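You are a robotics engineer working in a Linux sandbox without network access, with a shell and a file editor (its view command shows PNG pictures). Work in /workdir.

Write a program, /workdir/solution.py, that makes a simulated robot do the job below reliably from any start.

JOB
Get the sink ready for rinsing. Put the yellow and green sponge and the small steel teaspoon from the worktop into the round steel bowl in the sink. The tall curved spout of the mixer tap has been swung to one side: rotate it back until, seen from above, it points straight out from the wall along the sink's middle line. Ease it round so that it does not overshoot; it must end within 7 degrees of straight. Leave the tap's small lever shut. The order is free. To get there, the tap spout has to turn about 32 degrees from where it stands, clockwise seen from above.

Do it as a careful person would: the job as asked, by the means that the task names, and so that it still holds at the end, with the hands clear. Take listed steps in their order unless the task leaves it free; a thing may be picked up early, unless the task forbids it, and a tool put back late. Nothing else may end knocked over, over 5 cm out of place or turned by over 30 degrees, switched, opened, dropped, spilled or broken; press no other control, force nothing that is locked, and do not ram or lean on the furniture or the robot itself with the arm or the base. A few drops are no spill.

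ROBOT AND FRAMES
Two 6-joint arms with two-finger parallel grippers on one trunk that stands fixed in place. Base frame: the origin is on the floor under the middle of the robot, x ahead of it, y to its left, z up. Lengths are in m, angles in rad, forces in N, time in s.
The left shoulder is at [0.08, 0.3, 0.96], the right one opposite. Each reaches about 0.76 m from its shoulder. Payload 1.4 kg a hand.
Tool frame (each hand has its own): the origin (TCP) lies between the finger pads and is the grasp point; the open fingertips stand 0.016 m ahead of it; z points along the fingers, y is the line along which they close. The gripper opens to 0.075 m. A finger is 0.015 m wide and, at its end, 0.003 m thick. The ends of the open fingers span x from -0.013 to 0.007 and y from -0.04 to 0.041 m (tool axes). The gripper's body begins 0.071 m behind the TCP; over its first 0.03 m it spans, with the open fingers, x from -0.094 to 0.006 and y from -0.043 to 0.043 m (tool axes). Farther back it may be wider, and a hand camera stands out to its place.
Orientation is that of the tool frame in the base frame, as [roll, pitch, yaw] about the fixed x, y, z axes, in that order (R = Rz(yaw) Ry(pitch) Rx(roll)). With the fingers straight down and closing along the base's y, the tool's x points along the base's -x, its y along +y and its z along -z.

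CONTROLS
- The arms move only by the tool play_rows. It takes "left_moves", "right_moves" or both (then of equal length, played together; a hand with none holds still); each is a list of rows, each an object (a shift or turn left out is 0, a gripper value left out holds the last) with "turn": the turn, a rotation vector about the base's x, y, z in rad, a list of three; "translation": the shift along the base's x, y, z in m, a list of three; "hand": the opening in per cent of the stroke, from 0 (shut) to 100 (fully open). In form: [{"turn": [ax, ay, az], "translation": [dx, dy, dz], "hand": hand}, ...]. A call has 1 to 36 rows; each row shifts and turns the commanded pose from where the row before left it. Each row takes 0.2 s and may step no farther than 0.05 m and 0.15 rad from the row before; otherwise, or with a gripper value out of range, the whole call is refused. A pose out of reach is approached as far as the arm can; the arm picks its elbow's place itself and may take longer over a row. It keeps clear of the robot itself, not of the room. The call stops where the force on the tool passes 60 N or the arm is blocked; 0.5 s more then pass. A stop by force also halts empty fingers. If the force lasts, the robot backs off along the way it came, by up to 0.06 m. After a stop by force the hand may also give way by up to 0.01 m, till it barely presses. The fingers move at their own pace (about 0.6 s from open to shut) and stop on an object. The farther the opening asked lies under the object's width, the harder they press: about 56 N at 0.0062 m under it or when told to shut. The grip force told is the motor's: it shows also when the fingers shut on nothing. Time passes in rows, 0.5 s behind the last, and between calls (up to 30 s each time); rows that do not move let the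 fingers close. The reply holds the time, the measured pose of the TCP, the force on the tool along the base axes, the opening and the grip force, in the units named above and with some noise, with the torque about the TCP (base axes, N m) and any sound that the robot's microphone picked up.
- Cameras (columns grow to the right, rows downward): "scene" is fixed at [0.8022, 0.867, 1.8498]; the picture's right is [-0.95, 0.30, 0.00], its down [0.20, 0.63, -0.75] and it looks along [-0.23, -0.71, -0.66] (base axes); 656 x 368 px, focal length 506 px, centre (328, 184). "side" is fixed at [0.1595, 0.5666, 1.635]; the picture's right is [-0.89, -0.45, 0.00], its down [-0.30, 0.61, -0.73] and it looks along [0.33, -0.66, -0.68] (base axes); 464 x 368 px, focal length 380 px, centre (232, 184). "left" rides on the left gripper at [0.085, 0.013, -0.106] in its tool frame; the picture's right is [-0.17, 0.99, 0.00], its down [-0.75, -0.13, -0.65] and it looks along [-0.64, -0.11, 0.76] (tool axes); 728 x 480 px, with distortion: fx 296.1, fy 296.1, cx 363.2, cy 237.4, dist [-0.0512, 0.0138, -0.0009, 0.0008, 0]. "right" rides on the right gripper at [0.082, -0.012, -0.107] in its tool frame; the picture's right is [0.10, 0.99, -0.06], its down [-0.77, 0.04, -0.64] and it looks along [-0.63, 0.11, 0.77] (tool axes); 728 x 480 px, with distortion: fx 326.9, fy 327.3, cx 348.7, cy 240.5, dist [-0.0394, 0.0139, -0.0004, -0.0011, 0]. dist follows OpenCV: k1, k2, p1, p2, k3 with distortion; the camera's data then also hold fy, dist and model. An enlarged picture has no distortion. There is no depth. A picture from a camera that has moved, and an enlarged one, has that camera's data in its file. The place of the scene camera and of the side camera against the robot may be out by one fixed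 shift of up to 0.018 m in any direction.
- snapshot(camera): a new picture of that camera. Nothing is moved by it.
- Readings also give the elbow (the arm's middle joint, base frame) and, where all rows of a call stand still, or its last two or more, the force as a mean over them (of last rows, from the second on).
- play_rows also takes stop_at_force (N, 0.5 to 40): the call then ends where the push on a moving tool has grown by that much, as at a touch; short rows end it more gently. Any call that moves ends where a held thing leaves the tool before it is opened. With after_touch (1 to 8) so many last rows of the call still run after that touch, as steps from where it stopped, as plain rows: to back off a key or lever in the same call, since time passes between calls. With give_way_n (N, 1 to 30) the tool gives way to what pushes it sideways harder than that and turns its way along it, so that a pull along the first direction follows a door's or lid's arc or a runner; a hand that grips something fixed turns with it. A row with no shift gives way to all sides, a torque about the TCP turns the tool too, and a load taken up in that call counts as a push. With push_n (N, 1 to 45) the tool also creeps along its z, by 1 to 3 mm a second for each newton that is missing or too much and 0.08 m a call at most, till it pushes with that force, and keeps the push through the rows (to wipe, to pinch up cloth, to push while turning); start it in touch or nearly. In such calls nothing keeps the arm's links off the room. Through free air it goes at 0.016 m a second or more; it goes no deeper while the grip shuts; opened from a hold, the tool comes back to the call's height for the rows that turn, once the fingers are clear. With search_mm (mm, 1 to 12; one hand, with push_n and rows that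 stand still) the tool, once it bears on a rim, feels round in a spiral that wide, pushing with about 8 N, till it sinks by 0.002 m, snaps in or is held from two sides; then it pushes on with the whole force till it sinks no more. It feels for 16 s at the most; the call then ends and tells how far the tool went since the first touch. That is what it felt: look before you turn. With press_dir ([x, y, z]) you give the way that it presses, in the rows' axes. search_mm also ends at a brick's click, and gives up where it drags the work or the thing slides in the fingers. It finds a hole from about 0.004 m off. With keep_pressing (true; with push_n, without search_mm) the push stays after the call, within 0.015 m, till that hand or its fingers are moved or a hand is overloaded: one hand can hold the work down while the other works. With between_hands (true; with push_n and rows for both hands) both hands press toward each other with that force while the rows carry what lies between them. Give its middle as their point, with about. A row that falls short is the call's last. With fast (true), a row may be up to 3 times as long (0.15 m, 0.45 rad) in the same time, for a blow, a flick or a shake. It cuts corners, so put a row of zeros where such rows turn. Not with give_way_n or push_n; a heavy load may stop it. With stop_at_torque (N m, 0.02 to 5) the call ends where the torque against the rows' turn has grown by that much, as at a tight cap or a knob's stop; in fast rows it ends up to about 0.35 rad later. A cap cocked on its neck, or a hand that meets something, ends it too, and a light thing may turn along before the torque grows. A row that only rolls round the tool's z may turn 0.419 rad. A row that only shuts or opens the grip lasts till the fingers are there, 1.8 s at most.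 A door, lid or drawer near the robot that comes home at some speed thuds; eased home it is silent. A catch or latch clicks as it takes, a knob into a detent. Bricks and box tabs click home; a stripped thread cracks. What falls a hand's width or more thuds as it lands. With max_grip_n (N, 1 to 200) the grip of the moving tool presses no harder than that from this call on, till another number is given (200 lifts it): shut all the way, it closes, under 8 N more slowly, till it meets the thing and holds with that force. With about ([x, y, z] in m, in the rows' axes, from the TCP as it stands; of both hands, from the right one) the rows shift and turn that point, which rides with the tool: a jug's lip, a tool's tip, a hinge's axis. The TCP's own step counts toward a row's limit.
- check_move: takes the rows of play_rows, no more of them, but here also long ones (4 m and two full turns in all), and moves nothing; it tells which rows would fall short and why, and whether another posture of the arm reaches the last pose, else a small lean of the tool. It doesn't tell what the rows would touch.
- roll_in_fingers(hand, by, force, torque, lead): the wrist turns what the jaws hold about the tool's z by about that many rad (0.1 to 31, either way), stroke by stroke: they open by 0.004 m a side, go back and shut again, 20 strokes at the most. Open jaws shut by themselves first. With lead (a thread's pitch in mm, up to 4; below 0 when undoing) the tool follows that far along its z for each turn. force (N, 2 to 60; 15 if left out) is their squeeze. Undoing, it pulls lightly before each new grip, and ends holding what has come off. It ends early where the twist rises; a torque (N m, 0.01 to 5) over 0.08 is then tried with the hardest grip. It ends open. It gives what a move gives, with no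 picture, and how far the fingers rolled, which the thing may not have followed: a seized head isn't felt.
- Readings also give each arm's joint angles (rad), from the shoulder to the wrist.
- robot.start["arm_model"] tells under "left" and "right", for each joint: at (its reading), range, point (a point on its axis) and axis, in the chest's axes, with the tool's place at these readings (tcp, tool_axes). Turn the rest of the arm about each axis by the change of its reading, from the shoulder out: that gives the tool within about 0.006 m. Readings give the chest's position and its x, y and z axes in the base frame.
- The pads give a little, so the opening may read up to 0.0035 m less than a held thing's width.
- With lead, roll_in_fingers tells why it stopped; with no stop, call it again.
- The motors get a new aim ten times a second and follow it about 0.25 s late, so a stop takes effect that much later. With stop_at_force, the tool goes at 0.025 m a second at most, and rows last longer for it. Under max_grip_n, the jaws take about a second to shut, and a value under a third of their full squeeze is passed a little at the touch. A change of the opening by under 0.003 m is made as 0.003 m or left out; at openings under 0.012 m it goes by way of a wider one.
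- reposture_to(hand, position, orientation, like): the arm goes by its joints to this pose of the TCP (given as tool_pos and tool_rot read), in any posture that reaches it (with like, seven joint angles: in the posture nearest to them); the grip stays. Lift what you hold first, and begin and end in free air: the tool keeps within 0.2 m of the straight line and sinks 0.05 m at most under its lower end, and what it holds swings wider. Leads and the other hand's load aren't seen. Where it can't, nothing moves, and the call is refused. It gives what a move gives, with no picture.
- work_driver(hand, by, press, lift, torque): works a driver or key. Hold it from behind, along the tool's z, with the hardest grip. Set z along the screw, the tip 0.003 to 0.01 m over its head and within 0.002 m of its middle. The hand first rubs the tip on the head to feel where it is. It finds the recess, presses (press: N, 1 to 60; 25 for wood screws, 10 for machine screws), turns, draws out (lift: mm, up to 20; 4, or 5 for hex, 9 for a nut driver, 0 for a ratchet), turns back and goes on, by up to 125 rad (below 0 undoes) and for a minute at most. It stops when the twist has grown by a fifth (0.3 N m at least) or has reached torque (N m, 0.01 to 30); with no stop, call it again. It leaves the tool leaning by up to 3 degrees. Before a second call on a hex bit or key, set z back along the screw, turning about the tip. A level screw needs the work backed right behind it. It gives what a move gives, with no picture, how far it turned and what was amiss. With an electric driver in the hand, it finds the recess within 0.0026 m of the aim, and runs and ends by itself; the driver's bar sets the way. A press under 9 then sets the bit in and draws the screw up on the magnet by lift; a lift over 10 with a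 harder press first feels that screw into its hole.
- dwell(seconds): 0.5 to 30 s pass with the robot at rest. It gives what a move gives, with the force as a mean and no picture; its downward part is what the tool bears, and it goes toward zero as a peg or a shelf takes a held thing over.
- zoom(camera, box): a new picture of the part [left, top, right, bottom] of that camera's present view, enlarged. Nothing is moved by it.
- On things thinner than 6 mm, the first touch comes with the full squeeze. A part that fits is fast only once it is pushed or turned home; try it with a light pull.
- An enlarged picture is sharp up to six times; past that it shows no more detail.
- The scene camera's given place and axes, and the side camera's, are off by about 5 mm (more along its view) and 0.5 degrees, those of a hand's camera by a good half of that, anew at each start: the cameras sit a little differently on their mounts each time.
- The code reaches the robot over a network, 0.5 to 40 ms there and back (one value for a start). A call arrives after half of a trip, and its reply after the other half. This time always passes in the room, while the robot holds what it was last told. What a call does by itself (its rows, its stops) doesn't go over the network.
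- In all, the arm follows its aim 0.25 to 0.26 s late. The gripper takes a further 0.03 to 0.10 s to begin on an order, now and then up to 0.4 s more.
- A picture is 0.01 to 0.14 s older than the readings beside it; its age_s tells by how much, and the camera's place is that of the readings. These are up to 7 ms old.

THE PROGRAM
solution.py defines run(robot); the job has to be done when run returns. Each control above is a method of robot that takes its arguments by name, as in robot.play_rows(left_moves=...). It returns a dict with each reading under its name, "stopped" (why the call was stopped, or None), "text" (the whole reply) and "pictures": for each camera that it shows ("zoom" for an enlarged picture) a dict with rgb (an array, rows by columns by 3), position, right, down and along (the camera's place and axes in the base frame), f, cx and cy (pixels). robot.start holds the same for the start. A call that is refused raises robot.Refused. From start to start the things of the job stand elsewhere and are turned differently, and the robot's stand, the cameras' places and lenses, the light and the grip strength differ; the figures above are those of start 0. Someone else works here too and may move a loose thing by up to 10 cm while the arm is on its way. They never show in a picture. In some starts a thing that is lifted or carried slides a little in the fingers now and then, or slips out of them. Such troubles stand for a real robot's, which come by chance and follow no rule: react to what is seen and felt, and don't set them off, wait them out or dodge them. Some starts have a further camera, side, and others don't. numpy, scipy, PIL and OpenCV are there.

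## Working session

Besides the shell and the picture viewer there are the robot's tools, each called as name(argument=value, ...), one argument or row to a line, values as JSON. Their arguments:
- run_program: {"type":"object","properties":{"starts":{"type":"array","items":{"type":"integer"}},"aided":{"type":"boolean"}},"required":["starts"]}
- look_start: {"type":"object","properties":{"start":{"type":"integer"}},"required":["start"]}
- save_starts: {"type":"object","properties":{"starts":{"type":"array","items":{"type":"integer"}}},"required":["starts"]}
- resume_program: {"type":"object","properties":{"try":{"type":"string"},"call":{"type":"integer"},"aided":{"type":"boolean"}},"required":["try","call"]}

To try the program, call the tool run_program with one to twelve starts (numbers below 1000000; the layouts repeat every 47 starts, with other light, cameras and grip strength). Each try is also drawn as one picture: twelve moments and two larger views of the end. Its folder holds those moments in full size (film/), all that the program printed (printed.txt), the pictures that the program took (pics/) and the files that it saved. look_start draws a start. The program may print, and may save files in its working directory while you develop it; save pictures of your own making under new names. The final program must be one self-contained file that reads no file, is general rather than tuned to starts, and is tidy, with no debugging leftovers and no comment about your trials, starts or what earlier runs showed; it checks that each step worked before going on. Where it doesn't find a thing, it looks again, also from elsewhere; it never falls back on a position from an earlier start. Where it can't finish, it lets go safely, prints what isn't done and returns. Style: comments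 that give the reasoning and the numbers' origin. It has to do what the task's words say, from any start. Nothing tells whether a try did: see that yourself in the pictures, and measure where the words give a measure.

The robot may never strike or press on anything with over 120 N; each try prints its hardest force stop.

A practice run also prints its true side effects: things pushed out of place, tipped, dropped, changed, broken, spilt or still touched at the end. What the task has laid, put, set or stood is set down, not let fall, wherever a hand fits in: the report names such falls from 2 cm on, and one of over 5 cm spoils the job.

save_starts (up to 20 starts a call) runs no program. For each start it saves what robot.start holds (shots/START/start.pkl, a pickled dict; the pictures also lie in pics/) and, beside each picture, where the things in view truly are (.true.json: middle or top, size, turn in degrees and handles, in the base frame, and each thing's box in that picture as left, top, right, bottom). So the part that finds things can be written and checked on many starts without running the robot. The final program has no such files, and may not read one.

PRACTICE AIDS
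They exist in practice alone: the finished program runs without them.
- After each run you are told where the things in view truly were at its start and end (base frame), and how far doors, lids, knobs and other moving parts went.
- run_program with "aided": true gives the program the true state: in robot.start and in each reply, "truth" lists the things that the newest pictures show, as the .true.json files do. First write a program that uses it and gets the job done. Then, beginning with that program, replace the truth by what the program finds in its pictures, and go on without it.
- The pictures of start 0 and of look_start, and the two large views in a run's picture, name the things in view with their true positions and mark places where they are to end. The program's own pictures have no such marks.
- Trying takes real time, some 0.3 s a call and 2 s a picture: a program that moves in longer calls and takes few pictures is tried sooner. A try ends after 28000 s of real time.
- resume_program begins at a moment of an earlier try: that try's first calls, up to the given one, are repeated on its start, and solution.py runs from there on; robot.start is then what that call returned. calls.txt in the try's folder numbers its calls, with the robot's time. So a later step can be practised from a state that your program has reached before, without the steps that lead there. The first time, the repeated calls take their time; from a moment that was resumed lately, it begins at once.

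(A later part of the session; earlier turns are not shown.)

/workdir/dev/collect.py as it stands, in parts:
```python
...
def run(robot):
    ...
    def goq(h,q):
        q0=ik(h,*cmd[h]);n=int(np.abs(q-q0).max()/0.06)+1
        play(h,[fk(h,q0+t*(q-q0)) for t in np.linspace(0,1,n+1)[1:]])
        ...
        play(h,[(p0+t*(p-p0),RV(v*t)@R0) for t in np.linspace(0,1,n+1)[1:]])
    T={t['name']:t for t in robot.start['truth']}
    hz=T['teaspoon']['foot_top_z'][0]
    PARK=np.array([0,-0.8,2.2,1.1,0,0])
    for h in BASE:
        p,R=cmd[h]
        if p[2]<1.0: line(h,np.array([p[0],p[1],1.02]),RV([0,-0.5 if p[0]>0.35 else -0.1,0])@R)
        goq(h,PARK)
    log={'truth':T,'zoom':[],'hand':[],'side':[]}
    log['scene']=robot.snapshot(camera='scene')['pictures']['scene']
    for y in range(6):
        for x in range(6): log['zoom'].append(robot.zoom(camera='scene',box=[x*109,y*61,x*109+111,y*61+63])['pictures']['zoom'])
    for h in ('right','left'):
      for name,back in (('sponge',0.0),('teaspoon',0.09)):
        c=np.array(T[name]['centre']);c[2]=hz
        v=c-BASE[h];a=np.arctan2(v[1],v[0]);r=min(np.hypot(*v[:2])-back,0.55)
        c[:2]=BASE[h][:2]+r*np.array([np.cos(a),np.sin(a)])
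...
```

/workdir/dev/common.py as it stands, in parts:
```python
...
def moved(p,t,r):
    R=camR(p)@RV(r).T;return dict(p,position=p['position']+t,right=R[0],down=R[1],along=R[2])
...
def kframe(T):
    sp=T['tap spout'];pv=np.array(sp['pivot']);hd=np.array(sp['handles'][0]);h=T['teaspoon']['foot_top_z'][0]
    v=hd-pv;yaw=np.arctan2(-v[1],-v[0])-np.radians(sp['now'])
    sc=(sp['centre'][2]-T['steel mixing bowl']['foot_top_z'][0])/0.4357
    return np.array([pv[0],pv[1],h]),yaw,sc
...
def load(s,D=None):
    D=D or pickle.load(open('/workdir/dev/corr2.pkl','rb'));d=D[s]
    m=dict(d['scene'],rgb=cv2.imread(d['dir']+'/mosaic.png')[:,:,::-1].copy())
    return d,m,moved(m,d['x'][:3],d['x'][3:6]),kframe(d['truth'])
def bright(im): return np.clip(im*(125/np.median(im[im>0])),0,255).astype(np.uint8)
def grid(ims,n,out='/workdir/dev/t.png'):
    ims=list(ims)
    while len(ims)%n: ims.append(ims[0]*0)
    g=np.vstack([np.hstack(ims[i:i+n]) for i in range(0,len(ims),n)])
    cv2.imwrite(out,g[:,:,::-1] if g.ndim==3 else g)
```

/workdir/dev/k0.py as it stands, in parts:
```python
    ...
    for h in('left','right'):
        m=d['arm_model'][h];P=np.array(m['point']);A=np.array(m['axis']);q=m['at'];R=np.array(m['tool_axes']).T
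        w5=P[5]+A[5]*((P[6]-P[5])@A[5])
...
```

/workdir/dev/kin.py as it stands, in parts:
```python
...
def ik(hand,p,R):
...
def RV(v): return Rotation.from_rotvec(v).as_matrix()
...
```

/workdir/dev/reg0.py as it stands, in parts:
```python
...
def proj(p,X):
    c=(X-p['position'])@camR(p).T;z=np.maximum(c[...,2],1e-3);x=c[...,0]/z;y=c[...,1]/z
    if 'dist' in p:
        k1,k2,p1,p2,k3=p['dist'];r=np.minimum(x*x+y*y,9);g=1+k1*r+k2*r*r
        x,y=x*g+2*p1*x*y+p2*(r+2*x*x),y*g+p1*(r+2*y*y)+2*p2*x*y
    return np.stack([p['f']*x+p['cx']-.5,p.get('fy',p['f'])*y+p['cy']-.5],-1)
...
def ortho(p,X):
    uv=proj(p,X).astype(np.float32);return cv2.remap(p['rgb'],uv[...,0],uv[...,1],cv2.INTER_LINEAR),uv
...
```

View /workdir/dev/t.png

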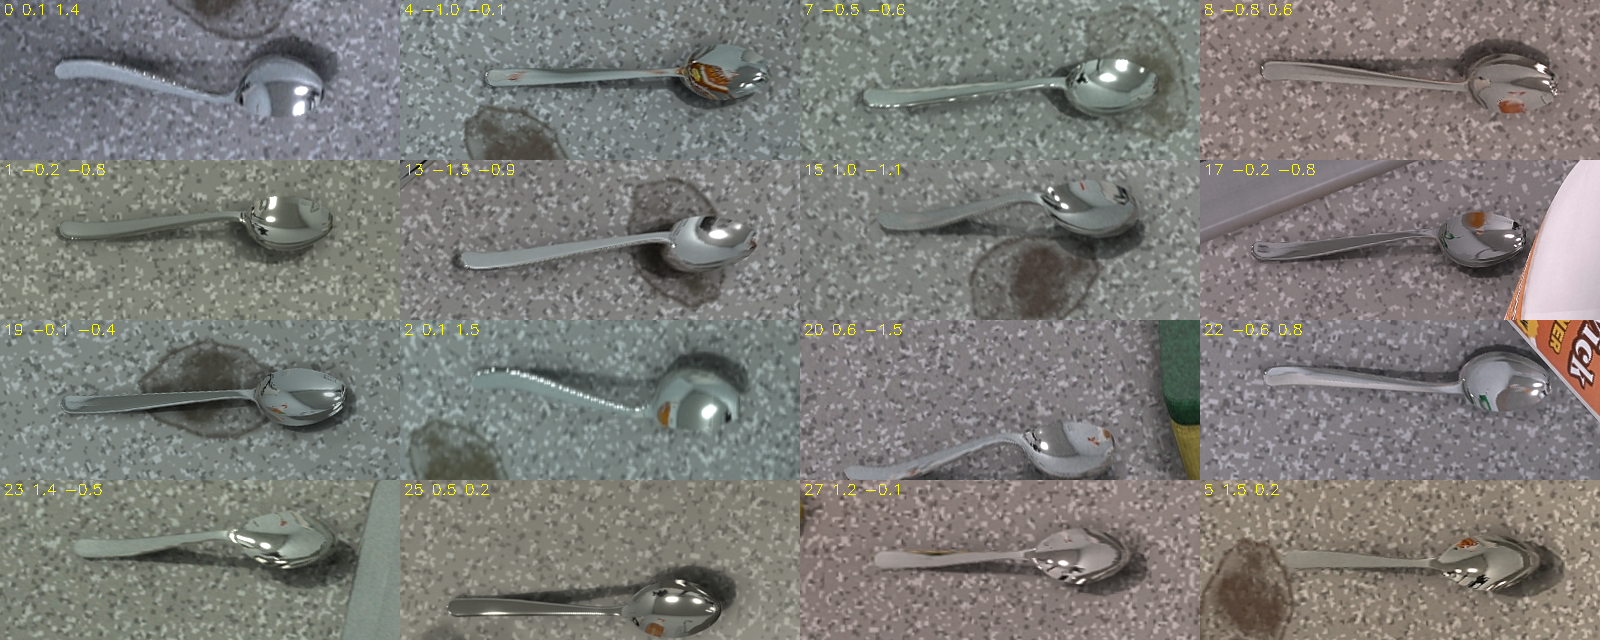

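```bash
cd /workdir; python3 - <<'E'
s=open('dev/collect.py').read()
s=s[:s.index("    log={'truth'")]+'''
    log=[]
    from reg0 import proj
    h='left';cam=robot.start['pictures']['scene']
    for roll,hand in ((0,100),(np.pi/2,100),(-np.pi/2,100),(0,0),(0,40)):
        p=np.array([0.58,0.27,1.09]);v=cam['position']-p+[.08,0,0];v/=np.linalg.norm(v)
        z=np.array([1.,0,0]);z-=v*(z@v);z/=np.linalg.norm(z);x=-v
        R=np.stack([x,np.cross(z,x),z],1)@RV([0,0,roll]);q=ik(h,p,R);print(q)
        goq(h,q);S['r']=robot.play_rows(left_moves=[{'hand':hand},{},{}])
        u=proj(cam,p-0.1*z-0.01*R[:,0]).tolist()
        log.append((S['r'],robot.zoom(camera='scene',box=[u[0]-85,u[1]-55,u[0]+85,min(u[1]+55,368)])['pictures']['zoom']))
    pickle.dump(log,open('log.pkl','wb'))
'''
open('solution.py','w').write(s)
E
```

```text
(no output)
```

run_program(
  starts=[7],
  aided=true,
)

```text
start 7: the program ran to its end; ended at 45 s after 18 calls; force stops 0; side effects: none; picture: runs/007_start7/film.png
truly, at the start (base frame, m): sponge middle [0.393, 0.055, 0.958]; steel mixing bowl middle [0.747, 0.333, 0.831], turned 156.0 degrees; teaspoon middle [0.575, -0.154, 0.949], turned -151.0 degrees; tap spout middle [0.865, 0.263, 1.221], turned to 32.0 degrees (shut 0.0, open 60.0); dish brush middle [0.395, -0.476, 0.961], turned -79.0 degrees; kettle base plug middle [0.531, -0.616, 1.116], turned 173.0 degrees; kettle base cord middle [0.586, -0.556, 0.974]; kettle switch middle [0.601, -0.407, 0.98], turned to 0.0 degrees (shut 0.0, open 14.0); top drawer middle [0.551, -0.317, 0.807], slid to 0.0 (shut 0.0, open 0.488)
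truly, at the end (base frame, m): sponge middle [0.393, 0.055, 0.958]; steel mixing bowl middle [0.747, 0.333, 0.831], turned 156.0 degrees; teaspoon middle [0.575, -0.154, 0.949], turned -151.0 degrees; tap spout middle [0.865, 0.263, 1.221], turned to 32.0 degrees (shut 0.0, open 60.0); dish brush middle [0.395, -0.476, 0.961], turned -79.0 degrees; tap lever middle [0.93, 0.236, 1.015], turned to 0.0 degrees (shut 0.0, open 40.0); washing-up liquid pump middle [0.824, -0.01, 1.125], slid to -0.0 (shut 0.0, open 0.013); washing-up liquid middle [0.832, -0.019, 1.017], turned -139.0 degrees; top drawer middle [0.551, -0.317, 0.807], slid to 0.0 (shut 0.0, open 0.488); kettle switch middle [0.601, -0.407, 0.98], turned to 0.0 degrees (shut 0.0, open 14.0); spray bottle trigger middle [0.731, -0.111, 1.173], turned to -0.0 degrees (shut 0.0, open 20.0); kettle base cord middle [0.586, -0.556, 0.974]; kettle base plug middle [0.531, -0.616, 1.116], turned 173.0 degrees; spray bottle middle [0.753, -0.141, 1.08], turned -53.0 degrees; plug middle [0.958, 0.495, 0.958], turned -101.0 degrees
truly, parts that move: tap spout turns from 0 (shut) to 60 (open) degrees: 32 at the start, 32 to 32 on the way, 32 at the end; kettle switch turns from 0 (shut) to 14 (open) degrees: 0 at the start, 0 to 0 on the way, 0 at the end; top drawer slides from 0 (shut) to 488 (open) mm: 0 at the start, 0 to 0 on the way, 0 at the end; tap lever turns from 0 (shut) to 40 (open) degrees: 0 at the start, 0 to 0 on the way, 0 at the end; washing-up liquid pump slides from 0 (shut) to 13 (open) mm: -0 at the start, -0 to -0 on the way, -0 at the end; spray bottle trigger turns from 0 (shut) to 20 (open) degrees: -0 at the start, -0 to -0 on the way, -0 at the end
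[ 0.    0.1   1.88 -0.2  -0.09 -0.39]
[-0.15  0.1   1.97 -0.3   0.06  1.15]
[ 0.07  0.13  2.08 -0.43 -0.16 -1.95]
[ 0.    0.1   1.88 -0.2  -0.09 -0.39]
[ 0.    0.1   1.88 -0.2  -0.09 -0.39]
```

```bash
cd /workdir; cat > dev/o3.py <<'E'
from common import *
D=pickle.load(open('/workdir/dev/corr2.pkl','rb'));x=D[7]['x']
log=pickle.load(open('/workdir/runs/007_start7/log.pkl','rb'));ims=[]
for i,(r,p) in enumerate(log[:4]):
    c=moved(p,x[:3],x[3:6]);P,R=fk('left',ik('left',r['left_tool_pos'],rot(r['left_tool_rot']))+x[7:13])
    z=np.arange(-.26,.04,.0005);a=np.arange(-.15,.15,.0005)
    X=np.stack(np.broadcast_arrays(*((a[None],0.,z[:,None]) if i in(1,2) else (-.03,a[None],z[:,None]))),-1)
    im=ortho(c,P+X@R.T)[0];im=(255*(im/255.)**.5).astype(np.uint8)
    for u in range(20,600,40):
        for v in range(0,600,40): cv2.drawMarker(im,(u,v),(255,0,0) if (u-300)%200 or (v-520)%200 else (255,255,0),0,5)
    ims.append(im)
grid(ims,2)
E
python3 dev/o3.py
```

```text
(no output)
```

View /workdir/dev/t.png

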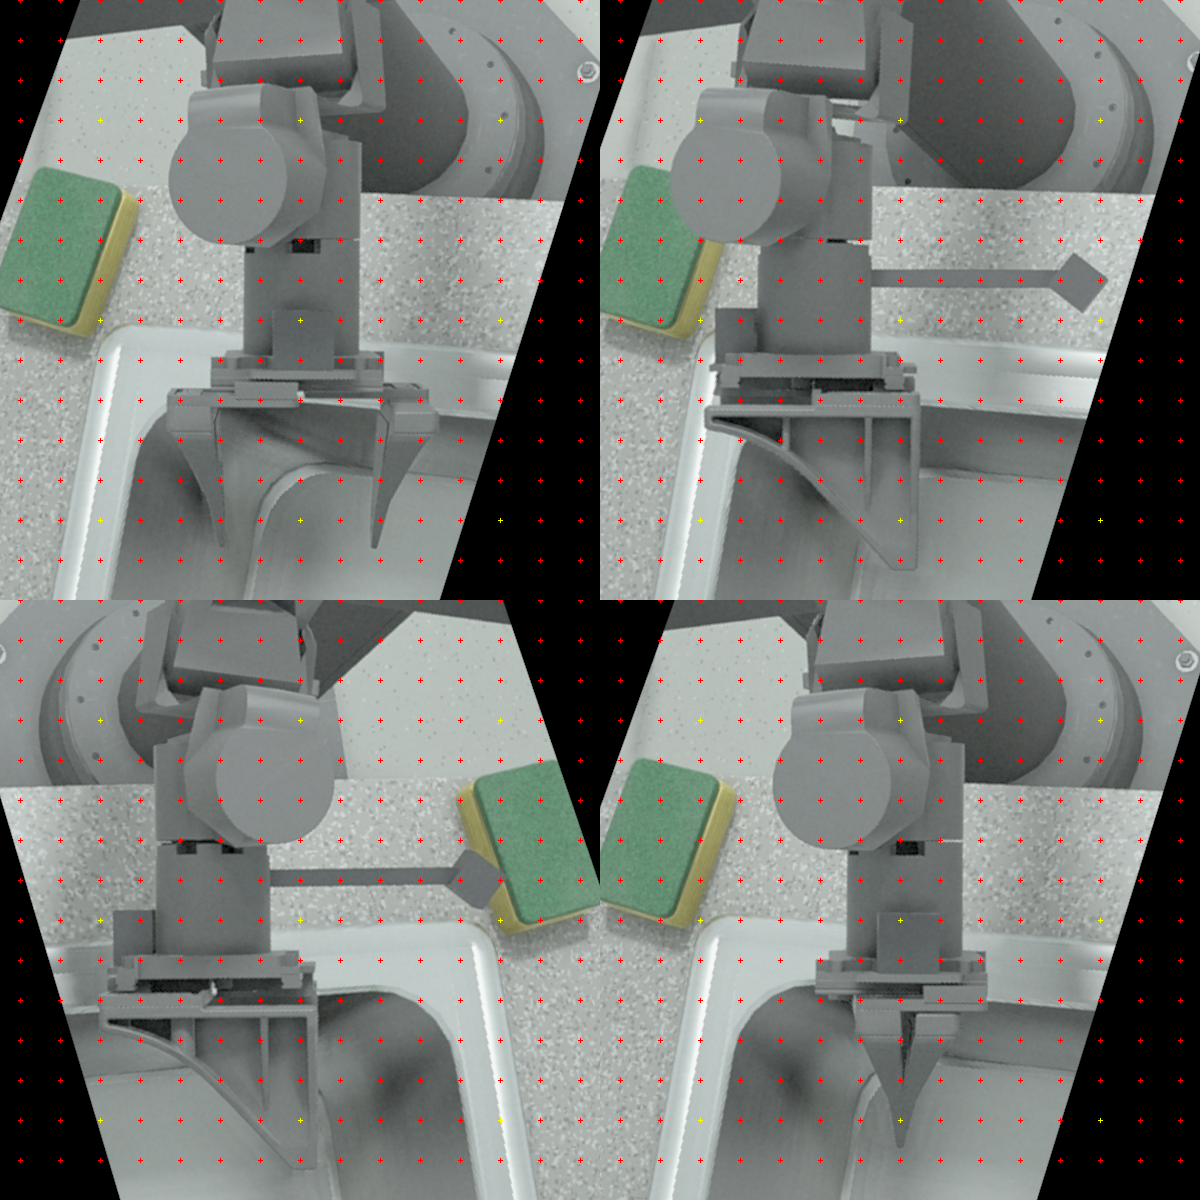

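```bash
cd /workdir; cat > src/a_geometry.py <<'E'
"""Get the sink ready: sponge and teaspoon into the steel bowl, tap spout straight.

The sink is found in the scene camera and fixes a frame for everything else. The
worktop's speckle, seen by the scene camera and by the hand cameras, tells where
the hands truly are. Grips, releases and paths are then searched with a model of
the arms and the room, since much of the work lies at the end of their reach.

Lengths are in m, angles in rad, forces in N.
"""
import copy

import cv2
import numpy as np
from scipy import ndimage
from scipy.optimize import least_squares
from scipy.spatial.transform import Rotation


class Trouble(Exception):
    """A step did not work; the text says which."""


# --------------------------------------------------------------------- geometry

UP = np.array([0.0, 0.0, 1.0])


def turned(vector):
    """Rotation matrices of rotation vectors."""
    vector = np.asarray(vector, float)
    return Rotation.from_rotvec(vector.reshape(-1, 3)).as_matrix().reshape(vector.shape + (3,))


def turn_of(matrix):
    return Rotation.from_matrix(matrix).as_rotvec()


def about(axis, angle):
    """Rotation matrices about the axis "x", "y" or "z"."""
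    return turned(np.asarray(angle, float)[..., None] * np.eye(3)["xyz".index(axis)])


def xyz(*parts):
    return np.stack(np.broadcast_arrays(*parts), -1).astype(float)


def length(vector):
    return np.sqrt(np.einsum("...i,...i->...", vector, vector))


def unit(vector):
    return vector / np.maximum(length(vector), 1e-12)[..., None]


def flipped(matrix):
    return np.swapaxes(matrix, -1, -2)


def placed(position, axes, points):
    """Points given in a frame (or a stack of frames), in the base frame."""
    return position[..., None, :] + points @ flipped(axes)


def combinations(*values):
    return np.stack(np.meshgrid(*values, indexing="ij"), -1).reshape(-1, len(values))


def chain(corners, step):
    """Points at most a step apart along a polyline."""
    corners = np.asarray(corners, float)
    legs = [np.linspace(a, b, int(length(b - a) / step) + 1, endpoint=False)
            for a, b in zip(corners[:-1], corners[1:])]
    return np.vstack(legs + [corners[-1:]])


def best_on_grids(score, start, steps, rounds):
    """Maximise score by grids of five values a parameter that halve each round."""
    best, steps = np.asarray(start, float), np.asarray(steps, float)
    offsets = combinations(*[np.arange(-2, 3)] * len(best))
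    for halvings in range(rounds):
        tried = best + offsets * steps / 2 ** halvings
        scores = score(tried)
        best = tried[scores.argmax()]
    return best, scores.max()


# --------------------------------------------------------------------- the arms

# Link sizes and joint ranges as robot.start["arm_model"] gives them. The joints here
# are yaw, shoulder, elbow, wrist pitch, wrist swing and roll, signed alike for both
# arms. The forearm is cranked, so the arm is straight at an elbow angle of CRANK.
ROOT = {"left": np.array([0.06, 0.3, 0.96]), "right": np.array([0.06, -0.3, 0.96])}
SHOULDER, UPPER_ARM, FOREARM, CRANK, WRIST = 0.02, 0.264, 0.2522, 0.2402, 0.074
TCP_FROM_SWING = np.array([0.044, 0.0, 0.1663])
LOWEST = np.array([-1.5, -1.536, CRANK, -1.536, -1.536, -2.059])
HIGHEST = np.array([1.5, 2.059, 3.054, 1.536, 1.536, 2.059])
STROKE, FINGERTIP = 0.075, 0.016


class Posture:
    """Forward kinematics of one set of joint angles or a stack of them."""

    def __init__(self, hand, joints):
        yaw, shoulder, elbow, pitch, swing, roll = np.moveaxis(joints[..., None], -2, 0)
        outward = np.concatenate([np.cos(yaw), np.sin(yaw), 0 * yaw], -1)

        def leaning(angle):
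            return np.sin(angle) * outward + np.cos(angle) * UP

        self.shoulder = ROOT[hand] + SHOULDER * outward
        self.elbow = self.shoulder + UPPER_ARM * leaning(shoulder)
        self.wrist = self.elbow + FOREARM * leaning(shoulder + elbow - CRANK)
        self.forearm = leaning(shoulder + elbow)
        link = leaning(shoulder + elbow + pitch)
        self.swing = self.wrist + WRIST * link
        self.swing_axis = leaning(shoulder + elbow + pitch + np.pi / 2)
        z = np.cos(swing) * link + np.sin(swing) * np.cross(UP, outward)
        x = np.cos(roll) * self.swing_axis + np.sin(roll) * np.cross(z, self.swing_axis)
        self.axes = np.stack([x, np.cross(z, x), z], -1)
        self.tcp = self.swing + self.axes @ TCP_FROM_SWING


def joints_for(hand, tcp, axes):
    """Inverse kinematics, elbow up. Beyond reach the elbow comes out under its range."""
    x, z = axes[..., 0], axes[..., 2]
    swing = tcp - axes @ TCP_FROM_SWING - ROOT[hand]
    yaw = np.arctan2(swing[..., 1], swing[..., 0])
    cos, sin = np.cos(yaw), np.sin(yaw)
    link = np.arctan2(cos * z[..., 0] + sin * z[..., 1], z[..., 2]) % (2 * np.pi)
    out = length(swing[..., :2]) - SHOULDER - WRIST * np.sin(link)
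    up = swing[..., 2] - WRIST * np.cos(link)
    stretch = (out ** 2 + up ** 2 - UPPER_ARM ** 2 - FOREARM ** 2) / (2 * UPPER_ARM * FOREARM)
    bend = np.arccos(np.clip(stretch, -1, 1))
    shoulder = np.arctan2(out, up) - np.arctan2(FOREARM * np.sin(bend),
                                                UPPER_ARM + FOREARM * np.cos(bend))
    swing_axis = xyz(np.cos(link) * cos, np.cos(link) * sin, -np.sin(link))
    roll = np.arctan2((np.cross(z, swing_axis) * x).sum(-1), (swing_axis * x).sum(-1))
    return xyz(yaw, shoulder, CRANK + bend - np.sqrt(2 * np.maximum(stretch - 1, 0)),
               link - shoulder - bend - CRANK,
               np.arcsin(np.clip(cos * z[..., 1] - sin * z[..., 0], -1, 1)), roll)


def slack(joints):
    """How far the joint nearest to an end of its range is from it."""
    return np.minimum(joints - LOWEST, HIGHEST - joints).min(-1)


def pointing(heading, tilt, lean=0.0):
    """Tool axes: fingers down, tilted toward a heading, then leant about that heading."""
    return about("z", heading) @ about("x", lean) @ about("y", np.pi - np.asarray(tilt))


# ---------------------------------------------------------------------- cameras

class View:
    """A picture with its camera. The columns of axes are right, down and along."""

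    def __init__(self, picture):
        self.rgb = np.asarray(picture["rgb"], np.uint8)
        self.position = np.array(picture["position"], float)
        left, _, right = np.linalg.svd(xyz(picture["right"], picture["down"], picture["along"]))
        self.axes = left @ right
        self.focal = np.array([picture["f"], picture.get("fy", picture["f"])], float)
        # The given centre counts from the picture's corner, OpenCV from a pixel's middle.
        self.centre = np.array([picture["cx"], picture["cy"]], float) - 0.5
        self.distortion = picture.get("dist")

    def posed(self, position, axes):
        view = copy.copy(self)
        view.position, view.axes = position, axes
        return view

    def slopes(self, points):
        seen = (points - self.position) @ self.axes
        return seen[..., :2] / np.maximum(seen[..., 2:], 1e-4)

    def pixels(self, points):
        slopes = np.clip(self.slopes(points), -3, 3)
        if self.distortion is not None:
            k1, k2, p1, p2, k3 = self.distortion
            x, y = slopes[..., 0], slopes[..., 1]
            r2 = x * x + y * y
            gain = 1 + r2 * (k1 + r2 * (k2 + r2 * k3))
            bent = xyz(x * gain + 2 * p1 * x * y + p2 * (r2 + 2 * x * x),
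                       y * gain + 2 * p2 * x * y + p1 * (r2 + 2 * y * y))
            # Far outside the picture the polynomial would fold back into it.
            slopes = np.where(r2[..., None] < 4, bent, slopes)
        return slopes * self.focal + self.centre

    def shows(self, points):
        pixels = self.pixels(points)
        return ((pixels >= 1) & (pixels <= np.array(self.rgb.shape[1::-1]) - 2)).all(-1)

    def sample(self, points, image=None):
        """The picture (or an image of its size) at a 2-D array of points; 0 outside."""
        return lookup(self.rgb if image is None else image, self.pixels(points))

    def cast(self, points, height):
        """Where the sight lines through the points meet a level plane."""
        rays = points - self.position
        return self.position + rays * (height - self.position[2]) / np.minimum(rays[..., 2:], -1e-4)

    def pixels_per_metre(self, point):
        return self.focal[0] / length(point - self.position)


def lookup(image, pixels):
    return cv2.remap(image, pixels.astype(np.float32), None, cv2.INTER_LINEAR)


def blurred(image, sigma):
    return cv2.GaussianBlur(np.asarray(image, np.float32), (0, 0), sigma)


def brightness(rgb):
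    """Logarithmic, so contrast is the same in any light; the 12 keeps dark grain down."""
    return np.log(rgb.mean(-1, dtype=np.float32) + 12)


def gradient(image):
    return np.dstack([cv2.Sobel(image, cv2.CV_32F, 1, 0), cv2.Sobel(image, cv2.CV_32F, 0, 1)]) / 8
E
cat > src/b_sink.py <<'E'
# ------------------------------------------------------- sink, bowl and tap spout

# The sink's frame: origin on the worktop under the tap's axis, x toward the wall, y to
# the left. The sizes were measured in rectified pictures for a 0.9 m high worktop; the
# whole kitchen may be some percent larger or smaller, so its scale is fitted.
WORKTOP_HEIGHT, WALL, FRONT_EDGE, SIDE_WALL = 0.9, 0.06, -0.55, -0.92
BASIN = (-0.238, 0.183, 0.227, 0.045)      # middle in x, half sizes, corner radius
SINK_RIM = (-0.21, 0.25, 0.265, 0.018)
BASIN_FLOOR = -0.1675
# The bowl's wall as (radius, height over the basin's floor), from its middle to its lip.
BOWL_WALL = np.array([[0.0, 0.003], [0.055, 0.003], [0.085, 0.035], [0.106, 0.075],
                      [0.122, 0.122], [0.128, 0.122]])
# The spout: a riser, a half circle, and a short piece that points down.
SPOUT_REACH, SPOUT_BEND, SPOUT_MOUTH, SPOUT_RADIUS = 0.187, 0.26, 0.205, 0.012


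class Sink:
    def __init__(self, x, y, height, yaw, scale):
        self.origin, self.yaw, self.scale = np.array([x, y, height]), yaw, scale
        self.height, self.axes = height, about("z", yaw)

    def to_base(self, points):
        return self.origin + self.scale * np.asarray(points, float) @ self.axes.T

    def from_base(self, points):
        return (points - self.origin) @ self.axes / self.scale


def outside_of(shape, points):
    """Signed distance from a rounded rectangle, seen from above."""
    middle, half_x, half_y, radius = shape
    x = np.abs(points[..., 0] - middle) - half_x + radius
    y = np.abs(points[..., 1]) - half_y + radius
    return np.hypot(np.maximum(x, 0), np.maximum(y, 0)) + np.minimum(np.maximum(x, y), 0) - radius


def sink_edges(step):
    """Points and normals on the straight edges of basin, rim and worktop."""
    lines = [[(x, -0.6, 0), (x, 0.3, 0)] for x in (WALL, FRONT_EDGE)]
    for middle, half_x, half_y, radius in (BASIN, SINK_RIM):
        for side in (-1, 1):
            lines.append([(middle + side * half_x, end * (half_y - radius), 0) for end in (-1, 1)])
            lines.append([(middle + end * (half_x - radius), side * half_y, 0) for end in (-1, 1)])
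    points = [chain(line, step) for line in lines]
    normals = [np.tile(np.cross(UP, unit(row[-1] - row[0])), (len(row), 1)) for row in points]
    return np.vstack(points), np.vstack(normals)


def search_sink(view):
    """Slide the sink's edges over a top view of the room, at every turn and size."""
    cell, reach = 0.006, 150
    ground = xyz(np.arange(-0.6, 2.1, cell)[None], np.arange(-1.7, 2.0, cell)[:, None],
                 WORKTOP_HEIGHT)
    slope = gradient(blurred(view.sample(ground, blurred(brightness(view.rgb), 0.8)), 0.7))
    slope *= ndimage.binary_erosion(view.shows(ground), iterations=4)[..., None]
    # An edge counts by its direction: a faint one (2 % a cell) nearly as much as a glaring one.
    slope /= np.sqrt((slope ** 2).sum(-1, keepdims=True) + 0.02 ** 2)
    points, normals = sink_edges(0.03)
    rows, columns = np.array(ground.shape[:2]) - 2 * reach
    best = (-np.inf,)
    for yaw in np.radians(np.arange(-60, 61, 1.5)):
        axes = about("z", yaw).astype(np.float32)
        across_x = blurred((slope @ axes[:2, 0]) ** 4 - (slope @ axes[:2, 1]) ** 4, 0.7)
        for scale in np.arange(0.86, 1.2, 0.025):
            votes = np.zeros((rows, columns), np.float32)
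            cells = np.rint(scale * points @ axes.T / cell).astype(int) + reach
            for (column, row, _), normal in zip(cells, normals):
                count = np.add if abs(normal[0]) > 0.5 else np.subtract
                count(votes, across_x[row:row + rows, column:column + columns], out=votes)
            _, most, _, (column, row) = cv2.minMaxLoc(votes)
            if most > best[0]:
                best = (most, ground[row + reach, column + reach], yaw, scale)
    _, origin, yaw, apparent = best
    # A larger kitchen is also higher, hence nearer: that splits apparent size into both.
    eye = view.position[2]
    scale = apparent * eye / (eye + WORKTOP_HEIGHT * (apparent - 1))
    return Sink(*view.cast(origin, WORKTOP_HEIGHT * scale), yaw, scale)


def fit_sink(view, sink):
    """Fit the sink to the edges near it. Also gives the share of its edges that agree."""
    points, normals = sink_edges(0.03)
    along = np.cross(normals, UP)[:, None, None] * np.linspace(-0.015, 0.015, 31)[:, None]
    image = brightness(view.rgb)
    for reach in (0.014, 0.007):
        offsets = np.arange(-reach, reach, 0.0005)
        strips = sink.to_base((points[:, None] + normals[:, None] * offsets[:, None])[:, :, None]
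                              + along)
        values = view.sample(strips.reshape(len(points), -1, 3), image).reshape(strips.shape[:3])
        seen = values.min((1, 2)) > np.log(12.5)
        # The mean along the edge cancels the speckle.
        steps = np.abs(ndimage.gaussian_filter1d(values.mean(2), 1.5, axis=1, order=1))
        found = sink.to_base(points + normals * offsets[steps.argmax(1), None])

        def misses(guess):
            trial = Sink(guess[0], guess[1], sink.height, guess[2], guess[3])
            return ((trial.from_base(found) - points) * normals).sum(-1)[seen]

        if seen.sum() < 30:
            return sink, 0.0
        fit = least_squares(misses, [*sink.origin[:2], sink.yaw, sink.scale],
                            loss="cauchy", f_scale=0.002)
        sink = Sink(fit.x[0], fit.x[1], sink.height, fit.x[2], fit.x[3])
    return sink, np.mean(np.abs(fit.fun) < 0.002)
E
cat > dev/build.py <<'E'
import glob,sys
parts=[open(f).read().strip('\n') for f in sorted(glob.glob('/workdir/src/*.py'))]
open('/workdir/dev/sol.py','w').write('\n\n\n'.join(parts)+'\n')
E
cat > dev/data.py <<'E'
import build,pickle,time,sys
from sol import *
import common as C
np.set_printoptions(precision=1,suppress=True,linewidth=200)
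D=pickle.load(open('/workdir/dev/corr2.pkl','rb'))
def get(s):
    d,m,c,K=C.load(s,D);return d,View(m),View(c),Sink(*K[0],K[1],K[2])
def getlog(s): return pickle.load(open(D[s]['dir']+'/log.pkl','rb'))
def dots(im,uv,col=(255,0,0),r=1):
    for u in np.asarray(uv).reshape(-1,2): cv2.circle(im,(int(round(u[0])),int(round(u[1]))),r,col,-1)
def crop(im,uv,size,pad=30):
    uv=uv.reshape(-1,2);c=(uv.min(0)+uv.max(0))/2;w=np.ptp(uv,axis=0).max()+2*pad;k=size/w
    return C.bright(cv2.warpAffine(cv2.GaussianBlur(im,(0,0),max(.3,.4/k)),np.array([[k,0,size/2-k*c[0]],[0,k,size/2-k*c[1]]]),(size,size))),lambda u:(u-c)*k+size/2
E
cat > dev/t_sink.py <<'E'
from data import *
out={};prof=[]
for s in D:
    d,raw,cal,T=get(s);t=time.time()
    k0=search_sink(View(getlog(s)['scene']));k1,a1=fit_sink(raw,k0)
    k2,a2=fit_sink(cal,T);k2,a2=fit_sink(cal,k2)
    f=lambda k:np.r_[(k.origin-T.origin)*1e3,np.degrees(k.yaw-T.yaw),100*(k.scale-T.scale)]
    print(s,f(k0),f(k1),'%.2f'%a1,f(k2),'%.2f %.1fs'%(a2,time.time()-t));out[s]=(*k2.origin,k2.yaw,k2.scale)
pickle.dump(out,open('/workdir/dev/sinks.pkl','wb'))
E
cd dev; python3 t_sink.py
```

```text
Traceback (most recent call last):
  File "/workdir/dev/t_sink.py", line 5, in <module>
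    k0=search_sink(View(getlog(s)['scene']));k1,a1=fit_sink(raw,k0)
  File "/workdir/dev/sol.py", line 292, in search_sink
    count(votes, across_x[row:row + rows, column:column + columns], out=votes)
    ~~~~~^^^^^^^^^^^^^^^^^^^^^^^^^^^^^^^^^^^^^^^^^^^^^^^^^^^^^^^^^^^^^^^^^^^^^
ValueError: operands could not be broadcast together with shapes (317,150) (317,0) (317,150) 
```

```bash
cd /workdir; sed -i 's/cell, reach = 0.006, 150/cell, reach = 0.006, 165/; s/np.arange(-0.6, 2.1, cell)/np.arange(-0.7, 2.2, cell)/; s/np.arange(-1.7, 2.0, cell)/np.arange(-1.8, 2.1, cell)/' src/b_sink.py; cd dev; python3 t_sink.py
cat > o4.py <<'E'
from data import *
S=pickle.load(open('sinks.pkl','rb'));ims=[];im2=[]
a=np.linspace(0,2*np.pi,50)
for s in (20,13,22,25):
    d,raw,cal,T=get(s);k=Sink(*S[s])
    b=T.from_base(np.array(d['truth']['steel mixing bowl']['centre']))
    P=[k.to_base(xyz(b[0]+r*np.cos(a),b[1]+r*np.sin(a),BASIN_FLOOR+z)) for r,z in BOWL_WALL[[1,4,5]]]
    im,f=crop(cal.rgb,cal.pixels(np.array(P)),480);dots(im,f(cal.pixels(np.array(P))));ims.append(im)
    t=np.linspace(0,np.pi,20);R=SPOUT_REACH/2
    c=np.vstack([chain([[0,0,0],[0,0,SPOUT_BEND]],.0201),xyz(-R+R*np.cos(t),0,SPOUT_BEND+R*np.sin(t)),[[-2*R,0,SPOUT_MOUTH]]])@about('z',np.radians(32)).T
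    im,f=crop(cal.rgb,cal.pixels(k.to_base(c)),480,60);dots(im,f(cal.pixels(k.to_base(c))),r=2);im2.append(im)
C.grid(ims+im2,4)
E
python3 o4.py
```

```text
0 [ 28.4 -21.5   6.    0.3   0.3] [ 27.8 -18.3   6.    0.2   0.8] 0.63 [-0.9  3.5  0.   0.5  0.2] 0.74 4.1s
4 [17.1  3.3  5.3  0.7  0.4] [15.2  3.   5.3  0.2 -0.7] 0.53 [ 6.9 14.9  0.   1.2 -0.5] 0.54 4.5s
7 [14.9 15.1 -2.3 -0.6  0.1] [14.  15.6 -2.3  0.  -0.3] 0.82 [4.8 3.4 0.  0.1 0.8] 0.84 3.9s
8 [-1.9  7.1  6.8 -0.1 -0.5] [2.6 9.9 6.8 0.3 0.2] 0.81 [ 5.5 -4.4  0.  -1.1  0.9] 0.55 3.9s
1 [ 7.7  1.5 12.5  0.6  0.1] [ 5.3 -5.3 12.5  0.2 -0.8] 0.88 [16.9 -1.7  0.  -1.1 -0.4] 0.85 3.8s
13 [ -7.7 -22.5  -9.7   0.4  -0.5] [ -5.4 -22.3  -9.7  -0.2  -0.5] 0.61 [2.3 3.7 0.  0.2 0.6] 0.61 4.1s
15 [ 6.2  7.9 -3.   0.2  0.2] [ 7.   7.1 -3.   0.7  0.4] 0.74 [  5.5 -10.2   0.   -0.4   0.8] 0.78 4.1s
17 [9.3 9.9 9.8 0.3 0.2] [ 6.9  8.2  9.8 -0.2  0.3] 0.45 [0.8 3.3 0.  0.4 0.3] 0.59 4.4s
19 [-8.2 12.6  5.9 -0.6 -0.8] [-4.4 17.5  5.9 -0.1  0.3] 0.62 [7.3 2.3 0.  0.2 0.2] 0.60 4.4s
2 [-0.  -9.3  3.3  0.5  0.4] [ 1.8 -9.4  3.3 -0.2  0.9] 0.69 [3.6 6.9 0.  0.5 0.2] 0.62 4.4s
20 [ -4.8 -12.2   1.7   0.7  -0. ] [ -3.1 -12.5   1.7   0.6  -0.1] 0.68 [ 0.8 10.2  0.   0.9  2.2] 0.41 4.2s
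22 [11.9  3.6  1.8  1.1  0.3] [16.1  6.   1.8  1.4  1.4] 0.69 [-2.  13.3  0.   1.2 -0.2] 0.79 3.9s
23 [ 6.8  2.5  1.8 -0.7 -0. ] [ 5.7  0.4  1.8 -0.1  0.2] 0.73 [-0.1  1.3  0.   0.4  0.3] 0.72 4.5s
25 [11.1 -4.2  1.   0.8 -1. ] [14.6 -2.   1.   0.5 -0. ] 0.64 [-9.6 14.1  0.   0.3 -1.2] 0.43 4.4s
27 [-6.8  5.6 11.3  1.4  0.2] [-6.5 -0.5 11.3  0.5 -0.5] 0.79 [ 5.4 -0.1  0.   0.3 -0.1] 0.79 4.6s
5 [10.7 -8.6  4.4 -0.6  0.9] [ 7.5 -5.7  4.4 -0.3 -0.3] 0.69 [ 5.   4.   0.   0.5 -0.2] 0.70 4.4s
```

View /workdir/dev/t.png

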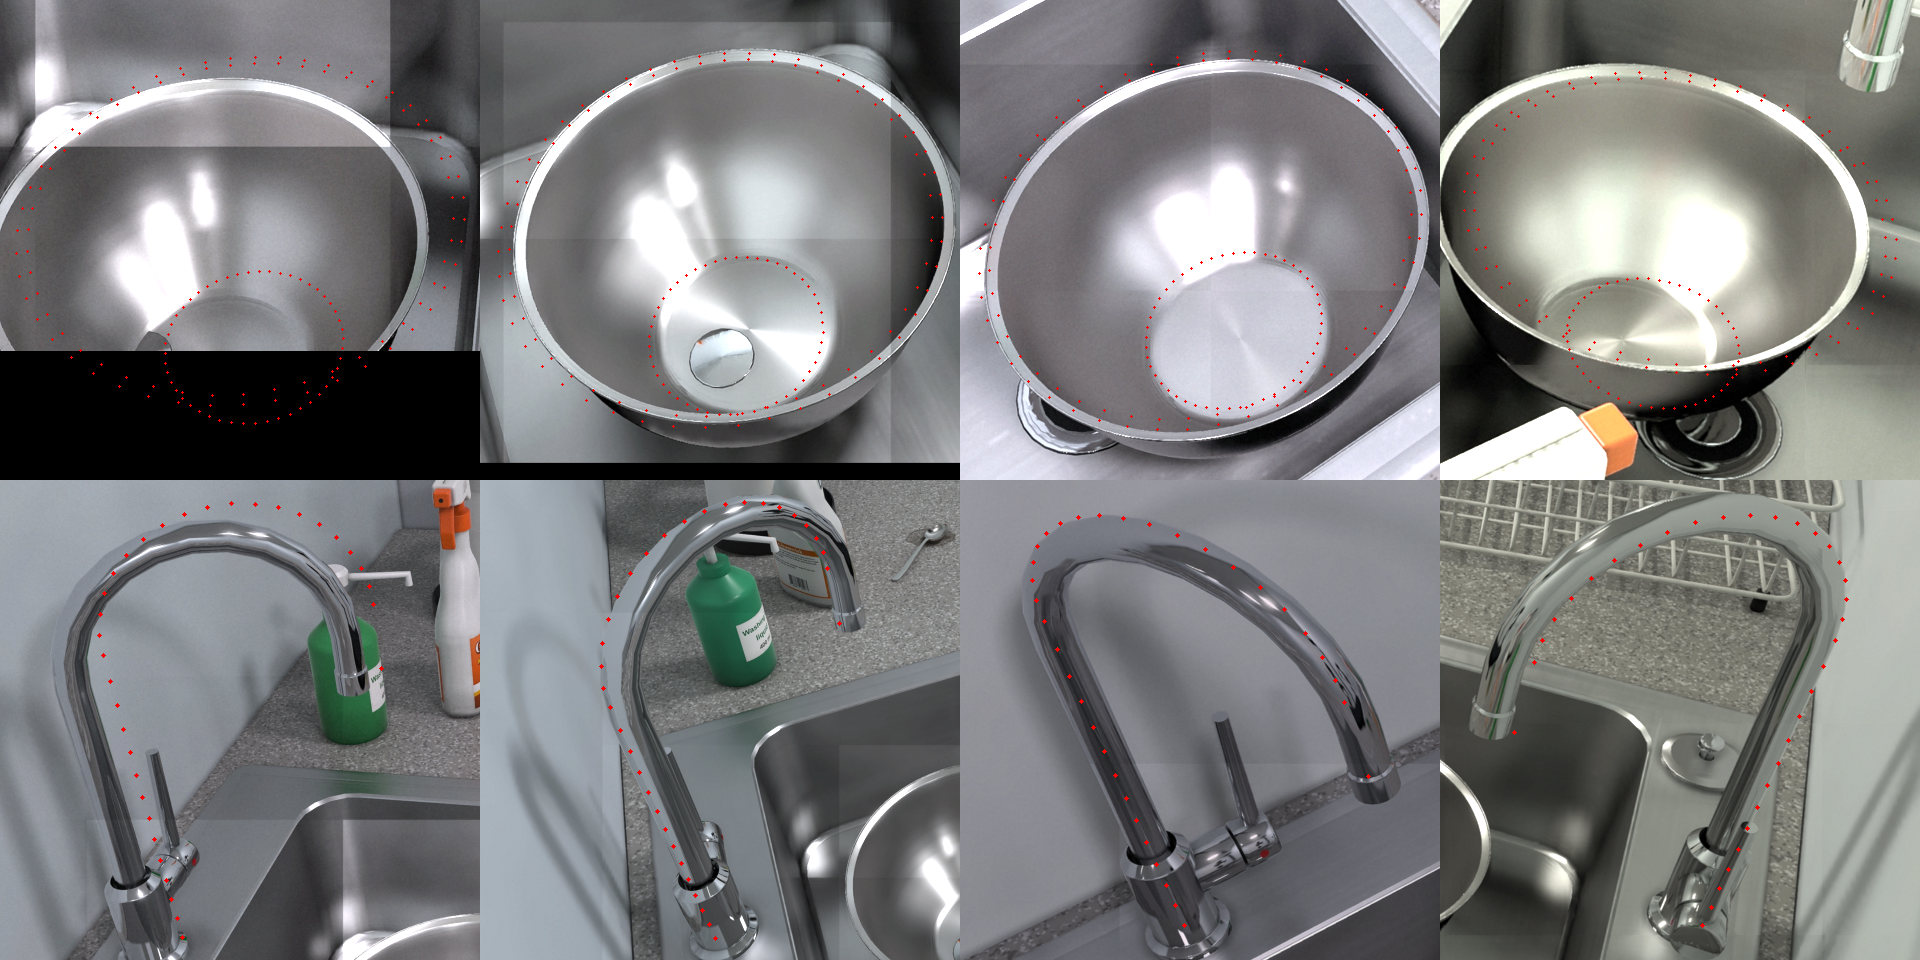

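```bash
cd /workdir; python3 - <<'E'
s=open('src/a_geometry.py').read()
s=s.replace('''def lookup(image, pixels):''','''def stitched(whole, tiles):
    """One sharp view from enlarged pictures, each matched to the whole one's exposure."""
    def corners(tile):
        return (np.array([[0, 0], tile.rgb.shape[1::-1]]) - tile.centre) / tile.focal

    view = copy.copy(tiles[0])
    slopes = np.vstack([corners(tile) for tile in tiles])
    view.centre = -slopes.min(0) * view.focal
    width, height = (np.ptp(slopes, axis=0) * view.focal).astype(int)
    view.rgb = np.zeros((height, width, 3), np.uint8)
    for tile in tiles:
        x, y = np.linspace(*corners(tile), 60)[1:-1].T
        probes = tile.position + xyz(x[None], y[:, None], 1) @ tile.axes.T
        ratios = (blurred(whole.sample(probes), 1) + 1) / (blurred(tile.sample(probes), 1) + 1)
        gain = np.median(ratios[whole.shows(probes)], 0)
        size = view.focal / tile.focal
        cv2.warpAffine(np.clip(tile.rgb * gain + 0.5, 1, 255).astype(np.uint8),
                       np.column_stack([np.diag(size), view.centre - size * tile.centre]),
                       (width, height), view.rgb, cv2.INTER_CUBIC, cv2.BORDER_TRANSPARENT)
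    return view


def lookup(image, pixels):''')
open('src/a_geometry.py','w').write(s)
E
cd dev; cat > remos.py <<'E'
from data import *
for s in D:
    log=getlog(s);v=stitched(View(log['scene']),[View(z) for z in log['zoom']]);k=fit_sink(v,search_sink(View(log['scene'])))[0]
    pickle.dump((v.__dict__,(*k.origin,k.yaw,k.scale)),open(f'/workdir/dev/mos{s}.pkl','wb'))
E
python3 remos.py; cat >> data.py <<'E'
def get(s):
    d=D[s];K=C.kframe(d['truth']);v=View.__new__(View);v.__dict__,k=pickle.load(open(f'/workdir/dev/mos{s}.pkl','rb'))
    return d,v,Sink(*k),Sink(*K[0],K[1],K[2])
E
cat > fitmodel.py <<'E'
from data import *
np.set_printoptions(precision=4)
names='wall front b0 b1 by r0 r1 ry zb zr bend mouth rad rin rout zrim'.split()
m0=np.array([.06,-.55,-.421,-.055,.227,-.46,.04,.265,0,0.001,.257,.2,.012,.121,.127,-.045])
def edges(m,eye,b):
    wall,front,b0,b1,by,r0,r1,ry,zb,zr,bend,mouth,rad,rin,rout,zrim=m;P=[];N=[];Tn=[];G=[]
    def add(p,n,t,g): P.append(p);N.append(n+0*p);Tn.append(t+0*p);G.extend([g]*len(p))
    u=np.linspace(-1,1,14);X,Y=np.eye(3)[:2]
    for g,(x,y,z) in enumerate(((wall,u*.45-.15,0),(front,u*.45-.15,0),(b0,u*.17,zb),(b1,u*.17,zb),(r0,u*.24,zr),(r1,u*.24,zr))): add(xyz(x,y,z),X,Y,g)
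    for sg in(-1,1): add(xyz(-.238+u*.13,sg*by,zb),Y,X,7+sg);add(xyz(-.21+u*.22,sg*ry,zr),Y,X,8+sg)
    t=np.linspace(0,np.pi,20);R=.0936;A=about('z',np.radians(32)).T
    c=np.vstack([xyz(0,0,np.linspace(.11,.24,8)),xyz(-R+R*np.cos(t),0,bend+R*np.sin(t)),xyz(-2*R,0,np.linspace(.225,.245,3))])@A
    tt=np.vstack([np.tile(UP,(8,1)),xyz(-np.sin(t),0,np.cos(t)),np.tile(-UP,(3,1))])@A;n=unit(np.cross(tt,c-eye))
    for sg in(-1,1): add(c+sg*rad*n,n*sg,tt*.4,10)
    a=np.linspace(0,2*np.pi,30,endpoint=False);n=xyz(np.cos(a),np.sin(a),0)
    for r in(rin,rout): add(n*r+[b[0],b[1],zrim],n,np.cross(n,UP)*.4,11)
    return np.vstack(P),np.vstack(N),np.vstack(Tn),np.array(G)
S=[]
for s in D:
    d,v,k,T=get(s);v=v.posed(k.from_base(v.position),k.axes.T@v.axes)
    S.append(dict(s=s,v=v,im=brightness(v.rgb),b=T.from_base(np.array(d['truth']['steel mixing bowl']['centre'])),x=np.zeros(6),T=T))
def cam(e,x): return e['v'].posed(turned(x[3:])@e['v'].position+x[:3],turned(x[3:])@e['v'].axes)
def res(e,x,m):
    v=cam(e,x);P=edges(m,v.position,e['b'])[0]
    return np.r_[(((v.pixels(P)-e['f'])*e['n']).sum(1)/v.pixels_per_metre(P)*1e3)[e['ok']],x[3:]/.01]
m=m0.copy()
for it,reach in enumerate((.009,.007,.005,.003,.003,.002,.002)):
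    for e in S:
        v=cam(e,e['x']);P,N,Tn,G=edges(m,v.position,e['b']);o=np.arange(-reach,reach,.0003)
        st=P[:,None,None]+N[:,None,None]*o[:,None,None]+Tn[:,None,None]*np.linspace(-.012,.012,25)[:,None]
        val=v.sample(st.reshape(len(P),-1,3),e['im']).reshape(st.shape[:3]);e['ok']=val.min((1,2))>np.log(12.5)
        g=np.abs(ndimage.gaussian_filter1d(val.mean(2),1.5,axis=1,order=1))
        e['f']=v.pixels(P+N*o[g.argmax(1),None]);t=unit(v.pixels(P+Tn*.001)-v.pixels(P));e['n']=t[:,::-1]*[1,-1]
    def full(z): return np.concatenate([res(e,z[len(m)+6*i:len(m)+6*i+6],z[:len(m)]) for i,e in enumerate(S)]+[(z[:len(m)]-m0)/.01])
    z=np.concatenate([m]+[e['x'] for e in S])
    for gn in range(3):
        r=full(z);J=np.zeros((len(r),len(z)));rows=np.cumsum([0]+[e['ok'].sum()+3 for e in S])
        for j in range(len(m)): dz=z.copy();dz[j]+=1e-5;J[:,j]=(full(dz)-r)/1e-5
        for j in range(6):
            dz=z.copy();dz[len(m)+j::6]+=1e-5;c=(full(dz)-r)/1e-5
            for i in range(len(S)): J[rows[i]:rows[i+1],len(m)+6*i+j]=c[rows[i]:rows[i+1]]
        st=0*z
        for _ in range(8):
            w=1/(1+((r+J@st)/(reach*300))**2);st=-np.linalg.solve(J.T@(J*w[:,None]),J.T@(w*r))
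        z+=st
    m=z[:len(m)]
    for i,e in enumerate(S): e['x']=z[len(m)+6*i:len(m)+6*i+6]
print(dict(zip(names,m.round(4).tolist())))
out={}
for e in S:
    v=cam(e,e['x']);T=e['T'];out[e['s']]=(T.to_base(v.position),T.axes@v.axes);raw=get(e['s'])[1]
    print(e['s'],'%.2f'%np.median(np.abs(res(e,e['x'],m))),((out[e['s']][0]-raw.position)*1e3).round(1),np.degrees(turn_of(out[e['s']][1]@raw.axes.T)).round(2))
pickle.dump(out,open('truecams.pkl','wb'))
E
time python3 fitmodel.py
```

```text
{'wall': 0.0706, 'front': -0.5415, 'b0': -0.4134, 'b1': -0.0491, 'by': 0.2267, 'r0': -0.4509, 'r1': 0.0474, 'ry': 0.2627, 'zb': -0.0002, 'zr': 0.0045, 'bend': 0.252, 'mouth': 0.2, 'rad': 0.011, 'rin': 0.1278, 'rout': 0.1278, 'zrim': -0.0435}
0 0.29 [-10.    4.7  -3.9] [ 0.51  0.34 -0.13]
4 0.25 [-13.8 -11.    8.5] [-0.02  0.34 -0.04]
7 0.37 [  3.5 -12.1   6.2] [-0.16  0.53  0.06]
8 0.37 [ 2.8 -0.9 -6.4] [ 0.02 -0.05 -0.14]
1 0.33 [ 2.1 11.8 -4.4] [-0.19 -0.14 -0.17]
13 0.73 [-12.3  27.   -6.4] [-1.1  -0.65  0.84]
15 0.22 [ 6.9 -0.1 -1.4] [-0.32  0.01 -0.52]
17 0.32 [-4.  -4.8 -4.7] [-0.3  -0.34  0.03]
19 0.34 [ 5.9 -6.3 -4. ] [-0.4  -0.43 -0.07]
2 0.28 [10.5  2.2 -8.6] [ 0.18 -0.21  0.17]
20 0.41 [8.2 8.5 3.6] [ 0.35 -0.42 -0.29]
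22 0.25 [  3.4   8.5 -11.9] [ 0.33  0.01 -1.16]
23 0.24 [ 5.  -4.6  3.5] [0.26 0.18 0.13]
25 0.31 [-8.4  6.5  0.3] [-0.06  0.14 -0.35]
27 0.28 [ 4.4  9.2 -3.8] [ 0.04 -0.71 -0.37]
5 0.25 [-5.9  9.7 -3. ] [-0.16 -0.05  0.37]
real	0m8.033s
user	0m10.005s
sys	0m0.719s
```

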